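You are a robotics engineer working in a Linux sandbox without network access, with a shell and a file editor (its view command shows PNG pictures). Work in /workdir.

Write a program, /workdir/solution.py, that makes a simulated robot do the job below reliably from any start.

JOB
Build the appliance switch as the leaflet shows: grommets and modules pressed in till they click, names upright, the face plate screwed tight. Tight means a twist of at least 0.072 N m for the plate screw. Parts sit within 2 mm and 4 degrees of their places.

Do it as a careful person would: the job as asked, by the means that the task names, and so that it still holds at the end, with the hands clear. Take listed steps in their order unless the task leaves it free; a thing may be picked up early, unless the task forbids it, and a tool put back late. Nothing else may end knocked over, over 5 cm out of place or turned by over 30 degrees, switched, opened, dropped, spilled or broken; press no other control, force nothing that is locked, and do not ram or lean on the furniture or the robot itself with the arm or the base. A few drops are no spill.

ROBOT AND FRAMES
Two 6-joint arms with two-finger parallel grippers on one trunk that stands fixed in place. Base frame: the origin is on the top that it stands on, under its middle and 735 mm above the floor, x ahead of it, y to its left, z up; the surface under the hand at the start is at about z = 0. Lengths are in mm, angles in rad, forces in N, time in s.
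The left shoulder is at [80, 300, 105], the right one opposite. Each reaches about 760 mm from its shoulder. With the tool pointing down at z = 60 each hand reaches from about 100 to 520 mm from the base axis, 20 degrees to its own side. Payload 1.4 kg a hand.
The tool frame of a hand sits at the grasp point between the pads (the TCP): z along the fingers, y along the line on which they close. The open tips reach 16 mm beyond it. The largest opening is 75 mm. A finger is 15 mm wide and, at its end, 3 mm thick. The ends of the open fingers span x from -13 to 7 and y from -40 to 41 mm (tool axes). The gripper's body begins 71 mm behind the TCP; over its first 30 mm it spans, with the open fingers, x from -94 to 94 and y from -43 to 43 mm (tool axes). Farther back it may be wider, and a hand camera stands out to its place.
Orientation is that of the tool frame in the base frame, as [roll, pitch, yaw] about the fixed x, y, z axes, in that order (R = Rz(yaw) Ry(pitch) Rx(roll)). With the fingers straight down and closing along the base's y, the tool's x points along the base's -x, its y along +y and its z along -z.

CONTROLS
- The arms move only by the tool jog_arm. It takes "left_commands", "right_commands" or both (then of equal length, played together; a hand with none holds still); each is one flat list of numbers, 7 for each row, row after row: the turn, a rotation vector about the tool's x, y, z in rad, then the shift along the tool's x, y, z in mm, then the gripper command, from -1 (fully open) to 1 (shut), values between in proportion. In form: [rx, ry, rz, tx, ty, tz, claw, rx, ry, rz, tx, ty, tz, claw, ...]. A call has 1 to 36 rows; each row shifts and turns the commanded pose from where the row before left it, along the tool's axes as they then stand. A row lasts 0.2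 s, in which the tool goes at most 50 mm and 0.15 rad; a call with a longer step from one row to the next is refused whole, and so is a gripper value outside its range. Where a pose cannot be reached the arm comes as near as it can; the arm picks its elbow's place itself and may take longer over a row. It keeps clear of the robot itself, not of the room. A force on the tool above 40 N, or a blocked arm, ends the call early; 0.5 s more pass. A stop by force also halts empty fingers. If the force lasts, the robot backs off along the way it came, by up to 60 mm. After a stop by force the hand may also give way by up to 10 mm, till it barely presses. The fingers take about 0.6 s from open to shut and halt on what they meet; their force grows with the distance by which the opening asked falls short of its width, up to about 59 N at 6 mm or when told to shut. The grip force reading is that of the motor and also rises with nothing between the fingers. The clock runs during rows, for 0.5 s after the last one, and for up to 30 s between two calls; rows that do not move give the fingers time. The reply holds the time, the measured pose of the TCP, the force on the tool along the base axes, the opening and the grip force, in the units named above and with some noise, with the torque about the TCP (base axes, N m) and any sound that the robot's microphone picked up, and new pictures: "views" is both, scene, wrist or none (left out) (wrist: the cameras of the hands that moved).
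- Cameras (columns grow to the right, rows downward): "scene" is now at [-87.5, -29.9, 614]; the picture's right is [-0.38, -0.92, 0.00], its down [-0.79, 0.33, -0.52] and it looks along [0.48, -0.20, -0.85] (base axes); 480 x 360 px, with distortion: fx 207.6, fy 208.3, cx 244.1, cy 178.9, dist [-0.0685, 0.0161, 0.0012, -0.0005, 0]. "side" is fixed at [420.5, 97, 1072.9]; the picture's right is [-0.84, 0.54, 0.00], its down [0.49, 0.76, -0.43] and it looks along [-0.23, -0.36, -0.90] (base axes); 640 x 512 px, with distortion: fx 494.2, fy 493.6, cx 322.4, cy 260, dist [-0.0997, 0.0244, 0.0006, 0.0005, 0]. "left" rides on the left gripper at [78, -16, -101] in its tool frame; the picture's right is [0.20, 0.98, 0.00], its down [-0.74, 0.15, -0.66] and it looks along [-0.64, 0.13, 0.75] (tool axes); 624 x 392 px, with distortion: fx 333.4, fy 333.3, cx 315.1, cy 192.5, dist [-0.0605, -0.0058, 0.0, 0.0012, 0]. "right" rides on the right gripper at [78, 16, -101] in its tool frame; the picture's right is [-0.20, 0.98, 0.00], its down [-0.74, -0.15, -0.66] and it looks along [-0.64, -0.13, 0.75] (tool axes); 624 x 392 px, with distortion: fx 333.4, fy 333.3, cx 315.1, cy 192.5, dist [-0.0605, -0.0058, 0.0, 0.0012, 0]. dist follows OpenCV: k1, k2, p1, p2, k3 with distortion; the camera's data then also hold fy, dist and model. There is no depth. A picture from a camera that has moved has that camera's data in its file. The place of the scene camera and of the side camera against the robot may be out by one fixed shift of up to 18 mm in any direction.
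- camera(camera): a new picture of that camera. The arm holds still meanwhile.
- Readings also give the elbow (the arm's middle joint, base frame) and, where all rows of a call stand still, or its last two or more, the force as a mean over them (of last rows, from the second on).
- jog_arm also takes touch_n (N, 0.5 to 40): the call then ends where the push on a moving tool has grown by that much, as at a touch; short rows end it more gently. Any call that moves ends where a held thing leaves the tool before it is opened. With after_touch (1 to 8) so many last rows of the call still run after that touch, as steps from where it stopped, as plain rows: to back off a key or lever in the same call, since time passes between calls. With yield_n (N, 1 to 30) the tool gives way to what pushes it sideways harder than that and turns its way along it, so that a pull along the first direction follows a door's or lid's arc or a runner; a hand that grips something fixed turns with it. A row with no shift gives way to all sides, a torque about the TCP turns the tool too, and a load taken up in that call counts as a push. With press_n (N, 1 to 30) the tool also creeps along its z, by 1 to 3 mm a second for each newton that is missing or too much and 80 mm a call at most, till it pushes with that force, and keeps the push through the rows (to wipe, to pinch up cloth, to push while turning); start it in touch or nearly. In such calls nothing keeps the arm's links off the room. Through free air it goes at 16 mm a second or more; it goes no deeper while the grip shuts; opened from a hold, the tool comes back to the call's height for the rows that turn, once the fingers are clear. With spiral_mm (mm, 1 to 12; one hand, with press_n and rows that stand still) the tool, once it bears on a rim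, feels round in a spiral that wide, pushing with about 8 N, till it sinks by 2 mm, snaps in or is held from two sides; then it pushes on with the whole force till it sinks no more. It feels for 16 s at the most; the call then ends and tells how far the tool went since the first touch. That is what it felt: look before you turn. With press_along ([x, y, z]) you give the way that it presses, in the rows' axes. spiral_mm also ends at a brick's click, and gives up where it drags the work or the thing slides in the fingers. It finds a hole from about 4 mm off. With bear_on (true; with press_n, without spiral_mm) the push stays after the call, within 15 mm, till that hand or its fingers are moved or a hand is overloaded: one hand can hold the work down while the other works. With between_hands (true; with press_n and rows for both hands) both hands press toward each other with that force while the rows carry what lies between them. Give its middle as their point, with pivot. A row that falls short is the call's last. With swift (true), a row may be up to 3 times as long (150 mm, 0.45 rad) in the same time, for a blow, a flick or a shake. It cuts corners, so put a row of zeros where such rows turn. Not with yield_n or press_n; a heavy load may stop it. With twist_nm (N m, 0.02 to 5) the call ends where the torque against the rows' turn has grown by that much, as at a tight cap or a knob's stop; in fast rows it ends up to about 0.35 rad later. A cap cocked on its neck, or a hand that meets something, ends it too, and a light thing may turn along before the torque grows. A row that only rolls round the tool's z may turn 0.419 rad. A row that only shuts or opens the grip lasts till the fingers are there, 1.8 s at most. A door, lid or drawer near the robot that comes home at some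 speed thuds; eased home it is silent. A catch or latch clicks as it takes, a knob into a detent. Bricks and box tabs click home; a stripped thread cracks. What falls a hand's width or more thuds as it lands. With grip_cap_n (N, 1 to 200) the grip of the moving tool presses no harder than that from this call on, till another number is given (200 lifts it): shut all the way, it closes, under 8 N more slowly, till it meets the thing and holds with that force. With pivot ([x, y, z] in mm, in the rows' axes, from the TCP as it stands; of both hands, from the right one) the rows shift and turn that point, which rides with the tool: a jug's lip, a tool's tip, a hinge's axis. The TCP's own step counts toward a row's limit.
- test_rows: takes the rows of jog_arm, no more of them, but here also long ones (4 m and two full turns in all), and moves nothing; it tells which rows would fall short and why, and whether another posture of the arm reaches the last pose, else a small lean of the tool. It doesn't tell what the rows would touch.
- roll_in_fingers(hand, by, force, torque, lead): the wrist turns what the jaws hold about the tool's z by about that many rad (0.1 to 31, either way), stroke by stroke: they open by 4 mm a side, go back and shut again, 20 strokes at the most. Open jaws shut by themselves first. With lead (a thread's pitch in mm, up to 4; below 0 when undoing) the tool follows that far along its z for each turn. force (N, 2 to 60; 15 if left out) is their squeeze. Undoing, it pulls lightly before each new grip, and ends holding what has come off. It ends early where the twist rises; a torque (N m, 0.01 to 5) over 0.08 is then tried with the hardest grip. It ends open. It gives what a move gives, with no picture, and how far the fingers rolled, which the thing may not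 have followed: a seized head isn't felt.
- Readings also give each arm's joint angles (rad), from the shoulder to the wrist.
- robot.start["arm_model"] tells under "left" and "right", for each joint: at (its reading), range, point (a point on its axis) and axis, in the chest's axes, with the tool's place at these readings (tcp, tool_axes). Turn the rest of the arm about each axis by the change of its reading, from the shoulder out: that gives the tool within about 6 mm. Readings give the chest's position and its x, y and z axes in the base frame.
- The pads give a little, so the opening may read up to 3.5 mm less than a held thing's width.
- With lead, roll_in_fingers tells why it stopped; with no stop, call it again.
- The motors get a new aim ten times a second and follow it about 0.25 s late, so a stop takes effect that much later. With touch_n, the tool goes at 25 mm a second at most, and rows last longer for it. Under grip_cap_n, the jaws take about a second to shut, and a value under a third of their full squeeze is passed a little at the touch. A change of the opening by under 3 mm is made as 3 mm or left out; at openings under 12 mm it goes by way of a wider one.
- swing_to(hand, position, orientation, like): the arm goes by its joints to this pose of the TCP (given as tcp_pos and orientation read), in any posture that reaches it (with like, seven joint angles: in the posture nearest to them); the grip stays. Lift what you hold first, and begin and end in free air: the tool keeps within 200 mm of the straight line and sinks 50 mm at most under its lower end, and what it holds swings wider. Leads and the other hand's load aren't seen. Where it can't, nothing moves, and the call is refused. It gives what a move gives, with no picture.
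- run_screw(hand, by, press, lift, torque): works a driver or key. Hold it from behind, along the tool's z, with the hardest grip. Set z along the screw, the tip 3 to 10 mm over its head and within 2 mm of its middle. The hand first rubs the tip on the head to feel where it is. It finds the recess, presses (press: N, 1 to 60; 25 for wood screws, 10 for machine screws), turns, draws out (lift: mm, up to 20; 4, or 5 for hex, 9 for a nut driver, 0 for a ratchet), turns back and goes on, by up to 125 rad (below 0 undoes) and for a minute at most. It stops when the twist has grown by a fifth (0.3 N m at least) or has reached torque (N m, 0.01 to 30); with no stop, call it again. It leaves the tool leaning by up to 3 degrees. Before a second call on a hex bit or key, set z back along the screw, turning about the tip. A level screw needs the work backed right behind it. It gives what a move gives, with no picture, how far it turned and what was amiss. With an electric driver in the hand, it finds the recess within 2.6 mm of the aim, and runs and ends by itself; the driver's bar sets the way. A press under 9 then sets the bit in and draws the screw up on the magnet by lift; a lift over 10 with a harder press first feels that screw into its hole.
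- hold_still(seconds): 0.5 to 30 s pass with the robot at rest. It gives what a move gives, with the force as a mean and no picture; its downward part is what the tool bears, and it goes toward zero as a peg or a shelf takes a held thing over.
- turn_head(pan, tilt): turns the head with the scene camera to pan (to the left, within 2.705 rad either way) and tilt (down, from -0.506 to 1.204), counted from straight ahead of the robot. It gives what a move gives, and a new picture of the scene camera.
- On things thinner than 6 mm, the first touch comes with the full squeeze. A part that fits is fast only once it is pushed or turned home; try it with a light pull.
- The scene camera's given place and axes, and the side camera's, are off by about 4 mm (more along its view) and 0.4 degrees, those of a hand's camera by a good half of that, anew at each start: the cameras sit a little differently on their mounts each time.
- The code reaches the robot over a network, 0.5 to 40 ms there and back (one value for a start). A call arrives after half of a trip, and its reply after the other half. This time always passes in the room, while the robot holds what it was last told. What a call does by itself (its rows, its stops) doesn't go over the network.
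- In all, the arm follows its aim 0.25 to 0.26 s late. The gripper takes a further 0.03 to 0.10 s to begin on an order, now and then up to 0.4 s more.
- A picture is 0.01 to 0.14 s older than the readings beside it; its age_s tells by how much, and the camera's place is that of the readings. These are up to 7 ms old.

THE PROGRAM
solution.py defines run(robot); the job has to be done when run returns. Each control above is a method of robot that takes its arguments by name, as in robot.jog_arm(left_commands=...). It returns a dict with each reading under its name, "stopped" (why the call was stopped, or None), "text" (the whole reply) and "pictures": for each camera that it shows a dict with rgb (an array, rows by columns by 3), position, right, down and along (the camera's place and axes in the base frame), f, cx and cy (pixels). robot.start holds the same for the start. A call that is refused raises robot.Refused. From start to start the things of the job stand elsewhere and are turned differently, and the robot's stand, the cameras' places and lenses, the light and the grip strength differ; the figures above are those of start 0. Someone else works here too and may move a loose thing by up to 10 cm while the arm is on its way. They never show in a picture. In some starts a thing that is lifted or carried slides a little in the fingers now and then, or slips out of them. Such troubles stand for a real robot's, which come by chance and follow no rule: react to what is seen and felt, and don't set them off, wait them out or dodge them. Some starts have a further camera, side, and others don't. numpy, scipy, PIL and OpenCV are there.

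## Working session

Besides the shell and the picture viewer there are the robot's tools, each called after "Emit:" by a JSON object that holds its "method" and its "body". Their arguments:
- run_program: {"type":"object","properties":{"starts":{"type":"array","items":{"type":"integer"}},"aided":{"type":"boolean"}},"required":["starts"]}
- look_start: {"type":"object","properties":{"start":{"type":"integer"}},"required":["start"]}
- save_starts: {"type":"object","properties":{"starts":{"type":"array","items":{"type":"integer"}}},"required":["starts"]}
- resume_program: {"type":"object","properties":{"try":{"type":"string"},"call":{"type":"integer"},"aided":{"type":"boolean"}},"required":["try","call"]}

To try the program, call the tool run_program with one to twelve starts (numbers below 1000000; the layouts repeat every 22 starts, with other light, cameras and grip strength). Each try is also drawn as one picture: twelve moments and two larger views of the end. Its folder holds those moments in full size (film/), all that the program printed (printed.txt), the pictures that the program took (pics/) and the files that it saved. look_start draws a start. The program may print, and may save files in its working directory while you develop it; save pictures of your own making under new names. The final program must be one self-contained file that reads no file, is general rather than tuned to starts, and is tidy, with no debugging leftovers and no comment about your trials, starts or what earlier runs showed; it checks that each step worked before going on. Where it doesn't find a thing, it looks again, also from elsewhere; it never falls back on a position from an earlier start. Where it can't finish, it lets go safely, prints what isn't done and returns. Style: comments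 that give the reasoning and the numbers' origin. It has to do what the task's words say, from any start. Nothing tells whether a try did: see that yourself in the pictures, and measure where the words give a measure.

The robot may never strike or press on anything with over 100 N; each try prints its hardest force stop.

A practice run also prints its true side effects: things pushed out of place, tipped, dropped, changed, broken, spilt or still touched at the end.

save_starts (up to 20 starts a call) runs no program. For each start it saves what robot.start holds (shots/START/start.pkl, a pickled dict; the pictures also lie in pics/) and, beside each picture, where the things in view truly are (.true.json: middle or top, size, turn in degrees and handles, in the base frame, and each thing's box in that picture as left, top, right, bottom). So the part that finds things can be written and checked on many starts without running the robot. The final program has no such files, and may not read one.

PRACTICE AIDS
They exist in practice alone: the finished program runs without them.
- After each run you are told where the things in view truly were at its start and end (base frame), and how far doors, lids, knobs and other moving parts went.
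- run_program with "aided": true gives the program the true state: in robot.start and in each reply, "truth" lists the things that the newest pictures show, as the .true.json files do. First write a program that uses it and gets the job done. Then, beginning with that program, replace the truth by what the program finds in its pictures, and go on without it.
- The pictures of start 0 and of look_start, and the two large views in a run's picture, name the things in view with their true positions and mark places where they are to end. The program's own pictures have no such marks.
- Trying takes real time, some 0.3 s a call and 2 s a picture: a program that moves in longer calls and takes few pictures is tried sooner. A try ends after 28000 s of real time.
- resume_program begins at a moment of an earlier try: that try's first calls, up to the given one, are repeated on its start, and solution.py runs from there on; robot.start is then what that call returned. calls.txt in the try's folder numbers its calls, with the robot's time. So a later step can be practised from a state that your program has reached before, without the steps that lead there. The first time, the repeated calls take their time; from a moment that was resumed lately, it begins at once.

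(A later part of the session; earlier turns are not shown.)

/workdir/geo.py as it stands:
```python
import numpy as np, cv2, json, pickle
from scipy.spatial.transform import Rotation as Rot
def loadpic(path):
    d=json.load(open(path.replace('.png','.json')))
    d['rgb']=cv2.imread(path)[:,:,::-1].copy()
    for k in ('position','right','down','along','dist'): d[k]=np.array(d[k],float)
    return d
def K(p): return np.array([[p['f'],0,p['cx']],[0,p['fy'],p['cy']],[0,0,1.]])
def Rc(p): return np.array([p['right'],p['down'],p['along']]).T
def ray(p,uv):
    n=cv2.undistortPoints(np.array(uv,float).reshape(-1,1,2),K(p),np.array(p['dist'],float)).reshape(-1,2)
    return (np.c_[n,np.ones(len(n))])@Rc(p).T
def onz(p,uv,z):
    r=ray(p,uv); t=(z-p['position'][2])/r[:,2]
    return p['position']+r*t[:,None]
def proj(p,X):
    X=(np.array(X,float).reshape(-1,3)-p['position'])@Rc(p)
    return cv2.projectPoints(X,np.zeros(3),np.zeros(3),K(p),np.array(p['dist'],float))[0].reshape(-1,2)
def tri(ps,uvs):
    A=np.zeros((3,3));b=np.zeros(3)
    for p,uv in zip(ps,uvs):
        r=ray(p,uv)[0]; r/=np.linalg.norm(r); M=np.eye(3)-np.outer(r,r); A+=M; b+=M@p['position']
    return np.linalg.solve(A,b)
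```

```bash
cd /workdir && cat t93.py t94.py t45.py; cat lib.py t13.py | head -80
```

```text
from t13 import *
def built_all():
    b=BOX
    for s in leaflet_steps()[:-2]: b=Shape((b,np.eye(4)),(s.kind.shape,s.seat))
    return b
BUILT=built_all()
def seebox(v,part,box):
    front=Shape((SCREW,part))
    F=lambda G,s,re:[Fit(v,BUILT,T,[s]*3+[s/250]*3,re,front) for T in G]
    f=F([box],1.5,(6,4,3,2))
    if f[0].match<.78: f+=F([moved(box,x,y) for x in(-2,0,2) for y in(-2,0,2)],1.5,(4,3,2,2))+F([box],3,(10,8,6,4,3,2))
    return max(f,key=lambda x:x.match+.05*(x is f[0]))
if __name__=='__main__':
    r=Run(sys.argv[1]); ims=[]
    for n in map(int,sys.argv[2:]):
        v=r.view(n); part=r.views[n]['part']; f=seebox(v,part,v.box); print(n,f.match,gap(f.pose,v.box))
        v.free[:]=1; im=draw(v,BUILT,f.pose,4); im=draw(v,SCREW,part,4,im,(0,0,255)); ims.append(im[80:880,680:1500])
    tile(ims,2,'v/a.png')
from t93 import *
import re
from multiprocessing import Pool
def find_hole(view,entry,radius=2.9):
    steps=np.arange(-8,8.01,.25)
    pts=apply(entry,np.stack(np.broadcast_arrays(steps[:,None],steps,0),-1))
    light=np.log(view.sample(view.project(pts)).sum(2).clip(0)+.05)
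    r=np.hypot(steps[:,None],steps)[16:-16,16:-16]
    disc=np.clip((radius-r)*2,-1,1)*(r<4)
    score=cv2.matchTemplate(-light.astype(np.float32),disc.astype(np.float32),cv2.TM_CCOEFF_NORMED)
    i,j=np.unravel_index(score.argmax(),score.shape)
    return score.max(),entry@pose((steps[16+i],steps[16+j],0)),light
def one(d):
    r=Run(d); txt=open(d+'/notes.txt').read(); out=[]
    for title,step in zip(('left screw','right screw'),leaflet_steps()[-2:]):
        if '== '+title not in txt: continue
        lines=txt[txt.index('== '+title):].splitlines()[1:]; rec=None; err=np.zeros(3); cnt=0
        for l in lines:
            if '==' in l: break
            m=re.match(r'\[(\d+) v(\d+) \d+s\]\s+(?:!! )?(\w+) (.*)',l)
            if not m: continue
            nums=np.array(re.findall(r'-?\d+\.?\d*',m[4]),float); n=int(m[2])
            if m[3]=='feel_plate': err=nums
            if m[3]=='line_up':
                cnt+=1
                if cnt>10 and cnt<44: rec=None; continue
                v=r.view(n); part=r.views[n]['part']; f=seebox(v,part,v.box); e=f.pose@at_height(step.seat,step.entry-.3)
                sc,h,light=find_hole(v,e); ray=part[:3,3]-v.camera[:3,3]
                rec=dict(run=d[-3:],title=title,n=n,match=f.match,score=sc,d=(h-e)[:3,3],err=err,shift=nums[6:],gaps=[],res='in',light=light,ray=ray/ray[2],hole=h[:3,3],model=e[:3,3],parts=[]); out.append(rec)
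            if rec and m[3]=='see_entry' and abs(nums[1])<5: rec['gaps'].append(nums[:3]); rec['parts'].append(r.views[n]['part'][:3,3])
            if rec and m[3]=='enter': rec['res']='rim0' if rec['gaps'][-1][2]>-3 else 'rim8'; rec=None
    return out
if __name__=='__main__':
    with Pool(8) as p: R=sum(p.map(one,sorted(glob.glob('runs/039_*')+glob.glob('runs/045_*'))),[])
    pickle.dump(R,open('hole.pkl','wb'))
    for x in R: print(x['run'],x['title'][0],x['n'],f"{x['match']:.2f} {x['score']:.2f}",x['d'][:2].round(1),'shift',x['shift'].round(1),'ray %.1f'%np.hypot(*x['ray'][:2]),x['res'],x['gaps'][0].round(1))
import pickle,glob,sys,numpy as np
for d in sorted(glob.glob(sys.argv[1])):
    L=pickle.load(open(d+'/log.pkl','rb'))['log']; last={}
    out=[]
    for i,(n,k,r) in enumerate(L):
        t=r.get('truth') or []
        t=t['things'] if isinstance(t,dict) else t
        for x in t:
            if 'screw' in x['name'] and 'driver' not in x['name'] and 'block' not in x['name']:
                c=np.round(x['centre']).astype(int)
                if abs(c[0]-355)<120 and abs(c[1]+295)<120 and c[2]<75: 
                    s='L' if c[1]>-295 else 'R'
                    if s not in last or abs(last[s]-c).max()>0: out.append(f'{i}{s}{c.tolist()}')
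                    last[s]=c
    print(d[5:],' '.join(out[-7:]))
import glob as _g
for _f in sorted(_g.glob('/workdir/src/[a-z]_*.py')): exec(compile(open(_f).read(),_f,'exec'))
import pickle,time,json
np.set_printoptions(suppress=True,precision=2,linewidth=200)
def draw(view,shape,T,sc=2,im=None,col=(0,255,0),front=None):
    if im is None:
        im=(view.image[:,:,::-1]*255).astype(np.uint8).copy(); im[view.free==0]=im[view.free==0]//2+np.array([60,0,0],np.uint8)
        im=cv2.resize(im,None,fx=sc,fy=sc,interpolation=cv2.INTER_CUBIC)
    if shape is None: return im
    i=view.visible(shape,T,front)
    a=view.project(apply(T,shape.points[i]+shape.along[i]*.3));b=view.project(apply(T,shape.points[i]-shape.along[i]*.3))
    for p,q in zip(a,b): cv2.line(im,tuple((((p+.5)*sc-.5)*16).astype(int)),tuple((((q+.5)*sc-.5)*16).astype(int)),col,1,cv2.LINE_AA,4)
    return im
def tile(ims,cols,fn):
    ims=list(ims)
    h=max(i.shape[0] for i in ims); w=max(i.shape[1] for i in ims)
    ims=[cv2.copyMakeBorder(i,0,h-i.shape[0],0,w-i.shape[1],0) for i in ims]
    while len(ims)%cols: ims.append(ims[0]*0)
    cv2.imwrite(fn,np.vstack([np.hstack(ims[r:r+cols]) for r in range(0,len(ims),cols)]))
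class Fake:
    def __init__(s,start): s.start=start; s.pic=start['pictures']['right']
    def camera(s,camera): return {'pictures':{'right':s.pic}}
import glob,os
from geo import loadpic
class Run:
    def __init__(s,d):
        s.d=d if '/' in d else sorted(glob.glob(f'/workdir/runs/{d}*'))[-1]; s.__dict__.update(pickle.load(open(s.d+'/log.pkl','rb')))
    def file(s,n):
        v=s.views[n]; fs=[f for f in sorted(glob.glob(f"{s.d}/pics/*_{v['side']}.png"),key=lambda f:int(os.path.basename(f).split('_')[0])) ]
        return fs[v['k']-1+len(fs)-max(w['k'] for w in s.views if w['side']==v['side'])]
    def view(s,n):
        d=s.views[n]; v=View(loadpic(s.file(n)),d['camera']); v.q=d['q']; v.tool=d['tool']; v.opening=d['opening']; v.box=d['box']
        for h in hand_hulls(d['opening']): v.cover(apply(d['tool'],h))
        return v
def bundle(obs,mk,d,free,rounds=(3,2,2,1.5)):
    """obs: list of [view, guess, spread, front]; mk(d)->Shape"""
    d=dict(d); Ts=[o[1] for o in obs]
    for reach in rounds:
        sh=mk(d); ms=[]
        for o,T in zip(obs,Ts):
            i=o[0].visible(sh,T,o[3]); ms.append((i,*o[0].edges(apply(T,sh.points[i]),sh.along[i]@T[:3,:3].T,reach)))
        for it in range(3):
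            sh=mk(d); shs=[mk({**d,k:d[k]+.01}) for k in free]; nf=len(free); N=nf+6*len(obs); A=1e-3*np.eye(N); b=np.zeros(N); rs=[]
            for k,(o,T,(i,n,m,c)) in enumerate(zip(obs,Ts,ms)):
                f=lambda T,P:((o[0].project(apply(T,P[i]))-m)*n).sum(1)
                r=f(T,sh.points); J=np.zeros((len(r),nf+6)); ix=np.r_[:nf,nf+6*k:nf+6*k+6]
                for a,s2 in enumerate(shs): J[:,a]=(f(T,s2.points)-r)/.01
                for a,e in enumerate([.01]*3+[1e-4]*3): J[:,nf+a]=(f(T@from_step(np.eye(6)[a]*e),sh.points)-r)/e
                w=np.clip((c-.015)/.08,0,1)/(1+(r/(.2*reach))**2)/.16; A[np.ix_(ix,ix)]+=J.T@(J*w[:,None]); b[ix]+=J.T@(w*r); rs.append((i,r))
                p=1/np.square(o[2]); A[ix[nf:],ix[nf:]]+=p; b[ix[nf:]]+=p*to_step(inverse(o[1])@T)
            x=-np.linalg.solve(A,b)
            for a,k in enumerate(free): d[k]+=x[a]
            Ts=[T@from_step(x[nf+6*k:nf+6*k+6]) for k,T in enumerate(Ts)]
    print({k:round(float(d[k]),2) for k in free},'median miss',np.median(abs(np.concatenate([r for i,r in rs]))).round(2))
    return d,Ts
def sheet(obs,Ts,sh,fn,sc,size,cols,n):
    ims=[]
    for o,T in list(zip(obs,Ts))[::max(1,len(obs)//n)][:n]:
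        im=draw(o[0],sh,T,sc,front=o[3]); c=o[0].project(apply(T,sh.points)).mean(0)*sc; ims.append(cv2.getRectSubPix(im,size,(round(c[0]),round(c[1]))))
    tile(ims,cols,fn)
def s6(d): return (np.asarray(d)*[1,1,1,1e3,1e3,1e3]).round(1)
from lib import *
import sys
def truth_at(r,n):
    c=r.views[n]['call']; t=r.log[c-1][2].get('truth') or []
    return t['things'] if isinstance(t,dict) else t
NM={'oven':'oven','hob':'hob','hood':'hood','boiling':'tap','fridge':'fridge','freezer':'freezer','dishwasher':'dishes','wine':'wine'}
if __name__=='__main__':
  out=[]
  for d in sorted(glob.glob('runs/024_start*'))+sorted(glob.glob('runs/023_start*')):
    r=Run(d)
    for n in range(8,min(len(r.views),125)):
        tt=[x for x in truth_at(r,n) if 'switch module' in x['name'] and x['foot_top_z'][0]<2]
        if not tt or (n>17 and n%2): continue
        v=r.view(n); sh=v.box@inverse(flat(355,-295))
        for x in tt:
            T=sh@flat(*x['centre'][:2],0,np.radians(x['yaw']+90))
            px=v.project(apply(T,(0,0,28)))
            if not v.is_free(px[None])[0]: continue
            if np.linalg.norm(v.camera[:3,3]-T[:3,3])>420: continue
```

```bash
cd /workdir && sed -n 300,342p src/g_build.py; cat src/c_vision.py src/d_shapes.py
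```

```text
        table.confirm(block, self.eye.look(), 3)
        self.shut_on(block.pose @ slot)
        self.slots.pop(0)
        self.step.last = None
        arm.move(arm.leaned(moved(arm.tool, z=12)), pace=6, learn=False)
        arm.move(arm.leaned(moved(arm.tool, z=28)), pace=15, learn=False)
        arm.anchor()
        self.inspect()

    def fit_held(self, view, slide, spread):
        """Fits the part in the fingers. Gives the match and the part's pose in the tool's frame."""
        kind = self.step.kind
        if not self.holds():
            raise Failed(f"the {kind.name} has left the fingers")
        pinch = pose((0, 0, kind.tips + 4))         # it can only swing about the pads
        fit = Fit(view, Shape((kind.shape, inverse(pinch))), self.part() @ pinch @ from_step(np.array(slide, float)),
                  spread, front=self.table.work())
        return fit.match, inverse(self.arm.tool) @ fit.pose @ inverse(pinch)

    def find_held(self, view):
        """Finds the part in the fingers, where it may have slid or swung. This takes a plain
        background: over the box there are too many edges to mistake for its own."""
        crooked, spread = (0,), [0.5, 1, 1.5, 0.03, 0.015, 0.015]
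        if self.step.kind is SCREWS:
            # The pads leave a part no play across them, but a screw's head is too low to be squared.
            crooked, spread = (0, -0.1, 0.1), [0.3, 0.6, 0.6, 0.1, 0.1, 0.01]
            view.show_brass()
        match, held = 0, None
        for slides in ([(0, 0, 0, 0, b, 0) for b in crooked],
                       itertools.product([0], (0, -3, 3), (0, -3, -6), (0, -0.15, 0.15, -0.3, 0.3), crooked, [0])):
            best = max((self.fit_held(view, slide, spread) for slide in slides), key=lambda fit: fit[0])
            if best[0] > match + 0.08:
                match, held = best
            if match > 0.78:
                break
        if match < 0.66:
            raise Failed(f"the {self.step.kind.name} does not show in the fingers as it was taken")
        self.held = held

    def inspect(self):
        """Looks at the held part afresh, over the place that it came from, each time a little
        differently. A screw does not show against wood: it goes where the modules lay."""
        arm, change = self.arm, self.doubts % 3


# ---------------------------------------------------------------------------------------------
# Seeing: shapes are lists of edge points, laid over a picture and fitted to its edges
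# ---------------------------------------------------------------------------------------------

class Shape:
    """Points on a thing's edges with the edges' directions, and the blocks that may hide them."""

    def __init__(self, *parts):
        self.points, self.along, self.facing = (np.zeros((0, 3)) for _ in range(3))
        self.blocks = []                            # (pose, half size)
        for shape, T in parts:
            self.add(apply(T, shape.points), shape.along @ T[:3, :3].T, shape.facing @ T[:3, :3].T)
            self.blocks += [(T @ B, half) for B, half in shape.blocks]

    def add(self, points, along, facing=(0, 0, 0)):
        self.points = np.vstack([self.points, points])
        self.along = np.vstack([self.along, np.broadcast_to(along, points.shape)])
        self.facing = np.vstack([self.facing, np.broadcast_to(facing, points.shape)])

    def line(self, a, b, count, trim=1.5, facing=(0, 0, 0)):
        """The ends are left out: corners are rounded and blurred."""
        a, b = np.array(a, float), np.array(b, float)
        length = np.linalg.norm(b - a)
        way, piece = (b - a) / length, (length - 2 * trim) / count
        self.add(a + np.outer(trim + (np.arange(count) + 0.5) * piece, way), way * piece, facing)

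    def rectangle(self, x, y, z, half_x, half_y, spacing):
        corners = [(x + a * half_x, y + b * half_y, z) for a, b in ((-1, -1), (1, -1), (1, 1), (-1, 1))]
        for a, b, half in zip(corners, corners[1:] + corners[:1], (half_x, half_y) * 2):
            self.line(a, b, max(2, round(2 * half / spacing)))

    def circle(self, x, y, z, radius, count, front_only=False):
        angle = np.arange(count) * 2 * np.pi / count
        out = np.c_[np.cos(angle), np.sin(angle), np.zeros(count)]
        self.add(np.array([x, y, z]) + radius * out, np.cross([0, 0, 0.3 * radius], out), out * front_only)

    def block(self, xs, ys, zs):
        spans = np.array([xs, ys, zs], float)
        self.blocks.append((pose(spans.mean(1)), abs(spans[:, 1] - spans[:, 0]) / 2))

    def hides(self, points, eye):
        """Which points lie behind a block. Blocks are taken 0.15 mm smaller to spare their edges."""
        hidden = np.zeros(len(points), bool)
        for B, half in self.blocks:
            back = inverse(B)
            start = apply(back, points)
            ray = apply(back, eye) - start + 1e-9
            a, b = (0.15 - half - start) / ray, (half - 0.15 - start) / ray
            hidden |= np.maximum(np.minimum(a, b).max(1), 0) < np.minimum(np.maximum(a, b).min(1), 1)
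        return hidden

    def seen_from(self, eye):
        return ~self.hides(self.points, eye) & (((eye - self.points) * self.facing).sum(1) >= 0)


class View:
    """A picture, the camera's pose, and what stands in front of the things."""

    def __init__(self, picture, camera):
        self.image = picture["rgb"].astype(np.float32) / 255
        self.focal = np.array([picture["f"], picture.get("fy", picture["f"])])
        self.centre = np.array([picture["cx"], picture["cy"]])
        self.lens = np.array(picture.get("dist", np.zeros(5)), float)
        self.camera = camera
        self.free = np.ones(self.image.shape[:2], np.uint8)

    def pixels(self, points):
        """Where points given in the camera's frame show (OpenCV's lens model)."""
        xy = points[..., :2] / np.maximum(points[..., 2:], 1.0)
        x, y = xy[..., :1], xy[..., 1:]
        r2 = np.minimum(x * x + y * y, 2.5)         # the model folds back far outside the picture
        k1, k2, p1, p2, k3 = self.lens
        skew = np.concatenate([2 * p1 * x * y + p2 * (r2 + 2 * x * x),
                               p1 * (r2 + 2 * y * y) + 2 * p2 * x * y], -1)
        return (xy * (1 + r2 * (k1 + r2 * (k2 + r2 * k3))) + skew) * self.focal + self.centre

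    def project(self, points):
        return self.pixels(apply(inverse(self.camera), points))

    def cover(self, points, margin=3):
        """Marks the outline of these points, grown by margin pixels, as not to be used."""
        hull = cv2.convexHull(np.clip(self.project(points), -3000, 3000).round().astype(np.int32))
        cv2.fillConvexPoly(self.free, hull, 0)
        cv2.polylines(self.free, [hull], True, 0, 2 * margin)

    def show_brass(self):
        """Redraws the picture with brass light and all that is grey dark, the fingers included.
        The ratio of yellow to blue is free of the shades and highlights that hide brass's outline."""
        logs = np.log(cv2.GaussianBlur(self.image, (0, 0), 0.6) + 0.02)
        yellow = cv2.morphologyEx(logs[..., :2].mean(2) - logs[..., 2], cv2.MORPH_CLOSE, np.ones((5, 5), np.uint8))
        self.image = np.dstack([np.clip(yellow - np.percentile(yellow, 25), 0, 0.4) + 0.3] * 3).astype(np.float32)
        self.free[:] = 1

    def is_free(self, pixels, border=3):
        u, v = np.moveaxis(np.clip(pixels, -1, 9999).round().astype(int), -1, 0)
        rows, columns = self.free.shape
        inside = (u >= border) & (u < columns - border) & (v >= border) & (v < rows - border)
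        return inside & (self.free[v * inside, u * inside] > 0)

    def sample(self, pixels):
        grid = pixels.reshape(len(pixels), -1, 2).astype(np.float32)
        values = cv2.remap(self.image, grid, None, cv2.INTER_CUBIC, borderMode=cv2.BORDER_REPLICATE)
        return values.reshape(*pixels.shape[:-1], 3)

    def colours(self, points):
        """The colours at those of the points that show."""
        pixels = self.project(points)
        return self.sample(pixels)[self.is_free(pixels)]

    def visible(self, shape, T, front=None):
        """The numbers of the shape's points that show, with the shape at T."""
        eye, points = self.camera[:3, 3], apply(T, shape.points)
        shown = self.is_free(self.project(points)) & shape.seen_from(apply(inverse(T), eye))
        if front is not None:
            shown &= ~front.hides(points, eye)
        return np.nonzero(shown)[0]

    def edges(self, points, along, reach):
        """For each edge point: the normal, the nearest clear edge within reach pixels along that
        normal, and that edge's contrast."""
        pixels = self.project(points)
        tangent = self.project(points + along / 2) - self.project(points - along / 2)
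        normal = tangent[:, ::-1] * [1, -1] / (np.linalg.norm(tangent, axis=1, keepdims=True) + 1e-9)
        steps = np.arange(-reach - 1.5, reach + 1.51, 0.5)
        profile = self.sample(pixels[:, None, None] + normal[:, None, None] * steps[:, None, None]
                              + tangent[:, None, None] * np.linspace(-0.4, 0.4, 5)[:, None]).mean(2)
        slope = np.linalg.norm(profile[:, 2:] - profile[:, :-2], axis=2)
        peak = (slope[:, 1:-1] > slope[:, :-2]) & (slope[:, 1:-1] >= slope[:, 2:])
        contrast = peak * slope[:, 1:-1] / (np.linalg.norm(profile[:, 2:-2], axis=2) + 0.1)
        steps = steps[2:-2]
        best = (np.minimum(contrast, 0.2) * np.exp(-0.5 * (steps / (0.6 * reach)) ** 2)).argmax(1)
        each = np.arange(len(points))
        a, b, c = (slope[each, best + k] for k in range(3))
        shift = steps[best] + 0.25 * (a - c) / np.minimum(a - 2 * b + c, -1e-6)   # parabola's top
        return normal, pixels + normal * np.clip(shift, -reach, reach)[:, None], contrast[each, best]


class Fit:
    """A shape fitted to a view's edges, starting from a guess.

    spread holds the guess's standard deviations (three shifts, three turns, the shape's axes).
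    The result: pose; known, the inverse covariance that the edges alone give; shown, the share of
    the shape's edge points that are in view; match, the share of those that lie on an edge.
    """

    def __init__(self, view, shape, guess, spread, reaches=(6, 4, 3, 2), front=None):
        self.pose, self.known, self.match = guess, np.zeros((6, 6)), 0.0
        prior = np.diag(1 / np.square(spread))
        nudges = np.array([0.01] * 3 + [1e-4] * 3)
        for reach in reaches:
            shown = view.visible(shape, self.pose, front)
            eye = apply(inverse(self.pose), view.camera[:3, 3])
            self.shown = len(shown) / max(1, shape.seen_from(eye).sum())
            if len(shown) < 6:
                self.match = 0.0
                return
            points = shape.points[shown]
            normal, found, contrast = view.edges(apply(self.pose, points),
                                                 shape.along[shown] @ self.pose[:3, :3].T, reach)

            def misses(T):
                return ((view.project(apply(T, points)) - found) * normal).sum(1)

            for _ in range(3):
                miss = misses(self.pose)
                J = np.transpose([misses(self.pose @ from_step(step)) - miss
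                                  for step in np.diag(nudges)]) / nudges
                # An edge is good to about 0.4 px; faint and far-off ones count for less.
                weight = np.clip((contrast - 0.015) / 0.08, 0, 1) / (1 + (miss / (0.2 * reach)) ** 2) / 0.4 ** 2
                self.known = J.T @ (J * weight[:, None])
                pull = J.T @ (weight * miss) + prior @ to_step(inverse(guess) @ self.pose)
                self.pose = self.pose @ from_step(-np.linalg.solve(self.known + prior, pull))
            self.match = np.mean((abs(misses(self.pose)) < 0.9) & (contrast > 0.025))


def search(view, shape, around, radius, yaws, cell=1.5, count=1, least=0.15):
    """Tries the shape at all places within radius of a pose, in that pose's plane, and turned by
    all yaws. Gives the best places' (score, pose), where 1 is an edge under every point.

    The picture is redrawn as seen from above for each height at which the shape has level edges.
    Edge directions are kept as complex numbers of twice their angle, so that dark-to-light and
    light-to-dark agree and crossing edges count against a place.
    """
    level = abs(shape.along[:, 2]) < 0.3 * np.linalg.norm(shape.along, axis=1)
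    points, along = shape.points[level], shape.along[level]
    heights = np.round(points[:, 2] / cell) * cell
    rim, half = int(np.linalg.norm(points[:, :2], axis=1).max() / cell) + 1, int(radius / cell)
    steps, size = np.arange(-half - rim, half + rim + 1) * cell, 2 * half + 1
    fields = {}
    for height in set(heights):
        pixels = view.project(apply(around, np.stack(np.broadcast_arrays(steps[:, None], steps, height), -1)))
        top = cv2.GaussianBlur(np.sqrt(np.maximum(view.sample(pixels), 0)), (0, 0), 0.7)
        slope = (cv2.Sobel(top, -1, 0, 1) + 1j * cv2.Sobel(top, -1, 1, 0)).astype(np.complex64)
        field = (slope ** 2).sum(2) / ((abs(slope) ** 2).sum(2) + 0.15 ** 2) * view.is_free(pixels)
        fields[height] = ndimage.gaussian_filter(field, 0.6)
    eye = apply(inverse(around), view.camera[:3, 3])
    scores = np.zeros((len(yaws), size, size), np.float32)
    for score, yaw in zip(scores, yaws):
        seen = shape.seen_from(apply(flat(yaw=-yaw), eye))[level]
        cells = np.round(apply(flat(yaw=yaw), points[seen])[:, :2] / cell).astype(int) + rim
        phases = -np.exp(-2j * (np.arctan2(along[seen, 1], along[seen, 0]) + yaw)) / seen.sum()
        for (i, j), height, phase in zip(cells, heights[seen], phases.astype(np.complex64)):
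            score += (fields[height][i:i + size, j:j + size] * phase).real
    best = scores.max(0)
    peaks = np.argwhere((best == ndimage.maximum_filter(best, int(16 / cell) | 1)) & (best > least))
    return [(best[i, j], around @ flat((i - half) * cell, (j - half) * cell, 0, yaws[scores[:, i, j].argmax()]))
            for i, j in sorted(peaks, key=lambda peak: -best[tuple(peak)])[:count]]


# ---------------------------------------------------------------------------------------------
# The things. Sizes are measured from close pictures. Each frame lies in the middle of the thing's
# underside, with x toward the leaflet's top; the box's lies on the table under it.
# ---------------------------------------------------------------------------------------------

FLOOR, LEDGE, RIM = 22.0, 48.0, 60.0        # heights in the box
THICK = 8.0                                 # of yokes and plate
RAILS = 18.0                                # the height at which they are laid out
ROWS = (32.0, -32.0)                        # x of the top and the bottom row
WINDOWS = (40.5, 13.5, -13.5, -40.5)        # y of a row's places, left to right
HOLES = ((12.0, 28.0), (12.0, -28.0))       # for the grommets
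POSTS = (60.3, -60.3)                       # y of the screws' posts and of the pins
BEZEL = (17.0, 28.6)                        # a module's white part, over its foot
FLANGE = (7.0, 16.0)                        # a grommet's wide part, over its foot
TIPS = 15.5                                 # the fingertips' reach beyond the TCP


def box_shape():
    box = Shape()
    box.rectangle(0, 0, 2, 114.9, 114.9, 10)                    # mat
    box.rectangle(0, 0, 20, 100, 100, 8)                        # board
    box.line((88, -100, 20), (88, 100, 20), 24)                 # red stripe
    for height, half in ((20, 69.65), (59.6, 69.65), (59.6, 67.3)):
        box.rectangle(0, 0, height, half, half, 8)              # walls
    box.block((-100, 100), (-100, 100), (2, 20))
    box.block((-67.3, 67.3), (-67.3, 67.3), (20, FLOOR))
    for side, (x, y), post in zip((1, -1), HOLES, POSTS):
        box.circle(x, y, FLOOR, 10, 20)
        box.circle(0, post, RIM, 5.1, 12)
        box.line((-67.3, 54.6 * side, 47.8), (67.3, 54.6 * side, 47.8), 18)
        wall = (67.3 * side, 69.65 * side)
        box.block((-69.65, 69.65), wall, (20, 59.6))
        box.block(wall, (-69.65, 69.65), (20, 59.6))
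        box.block((-67.3, 67.3), (54.6 * side, 67.3 * side), (45.8, 47.8))
    return box


def frame_shape(half_x, half_y, windows, window_half, hole):
    """A flat part with windows in a line and a hole at each end."""
    frame = Shape()
    for height in (0.3, THICK - 0.3):                           # the edges are slightly rounded
        frame.rectangle(0, 0, height, half_x, half_y, 8)
        for x, y in windows:
            frame.rectangle(x, y, height, *window_half, 7)
    for y in POSTS:
        frame.circle(0, y, THICK - 0.3, hole, 8)
    for axis, half in enumerate((half_x, half_y)):
        middles = sorted({window[axis] for window in windows})
        ends = [-half] + [m + s * window_half[axis] for m in middles for s in (-1, 1)] + [half]
        for bar in zip(ends[::2], ends[1::2]):
            spans = [(-half_x, half_x), (-half_y, half_y), (0.3, THICK - 0.3)]
            spans[axis] = bar
            frame.block(*spans)
    return frame


def module_shape():
    module, (low, high) = Shape(), BEZEL
    for height in BEZEL:
        module.rectangle(0, 0, height, 19.05, 12.3, 6)
    module.rectangle(0, 0, 0, 17.1, 10.85, 6)
    for a, b in itertools.product((-1, 1), repeat=2):
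        module.line((17.1 * a, 10.85 * b, 0), (17.1 * a, 10.85 * b, low), 3)
    # The rocker lies flat at first and then rises toward the name. On the side that faces the
    # camera its outline is where it meets the bezel, on the other side it is its upper edge.
    crest = [(-14, high + 1.5), (-3.5, high + 1.5), (6.2, high + 4.9)]
    for side in (-1, 1):
        module.line((-14, 9.1 * side, high), (6.2, 9.1 * side, high), 4, facing=(0, side, 0))
        for (x0, z0), (x1, z1) in zip(crest, crest[1:]):
            module.line((x0, 9.1 * side, z0), (x1, 9.1 * side, z1), 2, 1, facing=(0, -side, 0))
    for (x, z), side in ((crest[0], -1), (crest[2], 1)):
        module.line((x, -9.1, high), (x, 9.1, high), 3, facing=(side, 0, 0))
        module.line((x, -9.1, z), (x, 9.1, z), 3, facing=(-side, 0, 0))
    module.block((-19.05, 19.05), (-12.3, 12.3), BEZEL)
    module.block((-17.1, 17.1), (-10.85, 10.85), (0, low))
    module.block((0, 6.2), (-9.1, 9.1), (high, high + 3.5))
    return module


def grommet_shape():
    grommet, (low, high) = Shape(), FLANGE
    grommet.circle(0, 0, high, 6.8, 12)                         # bore
    grommet.circle(0, 0, high, 11.02, 24)                       # top, chamfered
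    grommet.circle(0, 0, 13.8, 12.91, 24)
    grommet.circle(0, 0, low, 12.91, 24, front_only=True)
    grommet.circle(0, 0, 0, 9.43, 16, front_only=True)          # stem
    for k, (radius, top) in itertools.product(range(4), ((11.6, high), (12.9, 13.8))):
        half = np.array([radius / np.sqrt(2)] * 2 + [(top - low) / 2])
        grommet.blocks.append((flat(0, 0, (top + low) / 2, k * np.pi / 8), half))
    return grommet


def screw_shape():
    """The outline between the fingers, for a camera on its y side: the sides of the shank, the near
    edge of the foot and the far edge of the head."""
    screw, angles = Shape(), np.linspace(-0.7, 0.7, 7)
    for side in (-1, 1):
        screw.line((2.4 * side, 0, 0), (2.4 * side, 0, 13), 6, 1)
    out = np.c_[np.sin(angles), np.cos(angles), np.zeros(7)]
    for radius, height in ((2.2, 0.6), (-2.9, 20)):
        screw.add(radius * out + [0, 0, height], np.cross([0, 0, 1], out))
    screw.block((-1.5, 1.5), (-1.5, 1.5), (0, 16))
    return screw


def cuboid_shape(half_x, half_y, height):
    cuboid = Shape()
    for z in (0.2, height - 0.2):
        cuboid.rectangle(0, 0, z, half_x, half_y, 6)
    for x, y in itertools.product((-half_x, half_x), (-half_y, half_y)):
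        cuboid.line((x, y, 0), (x, y, height), round(height / 10))
    cuboid.block((-half_x, half_x), (-half_y, half_y), (0, height))
    return cuboid


def finger_edges(opening, eye):
    """The fingers' outlines in the tool's frame. The inner one shows only from beside it."""
    fingers = Shape()
    for side in (-1, 1):
        tip, nail, knee, root, far_tip, far_root = (np.array([
            (5.02, 0.05, 14.59), (5.9, 2.7, 14.68), (6.21, 7.55, -13.25), (6.38, 25.51, -56.35),
            (-7.86, -0.18, 11.97), (-49.33, 2.12, -36.19)]) + [0, opening / 2, 0]) * [1, side, 1]
        fingers.line(tip, nail, 1, 0.5)
        fingers.line(nail, knee, 6)
        fingers.line(knee, root, 8, 3)
        if side * (tip[1] - eye[1]) > 8:
            fingers.line(tip, far_tip, 2)
            fingers.line(far_tip, far_root, 10, 3)
    return fingers


def hand_hulls(opening):
    """Convex pieces that enclose the fingers and their carriage, in the tool's frame."""
    hulls = [list(itertools.product((-90, -5), (-62, 62), (-75, -60)))]
    # Cuts through a finger: its far side (x), its thickness (y) and where the cut lies (z).
    cuts = ((-7, 2.9, TIPS), (-30, 7.6, -13.3), (-70, 25.5, -56.4), (-70, 25.5, -71))
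    for side, pair in itertools.product((-1, 1), zip(cuts, cuts[1:])):
        hulls.append([(x, side * (opening / 2 + y), z) for far, thick, z in pair
                      for x in (6.3, far) for y in (0, thick)])
    return hulls


@lru_cache
def hand_points(opening):
    """Points on the fingers and on the gripper's body with its camera, in the tool's frame."""
    body = list(itertools.product((-94, 105), (-58, 58), (-140, -71)))
    return np.vstack([np.linspace(a, b, 10) for hull in hand_hulls(opening)[1:] + [body]
                      for a, b in itertools.combinations(hull, 2)])


BOX = box_shape()
YOKE = frame_shape(24, 65.5, [(0, y) for y in WINDOWS], (17.4, 11.4), 2.4)
PLATE = frame_shape(73, 73, [(x, 0) for x in ROWS], (19.8, 53.5), 2.7)
MODULE = module_shape()
GROMMET = grommet_shape()
SCREW = screw_shape()
BLOCK = cuboid_shape(15, 35, 20)            # the screws stand in it
STAND = cuboid_shape(35, 52.5, 70)          # the driver stands in it
```

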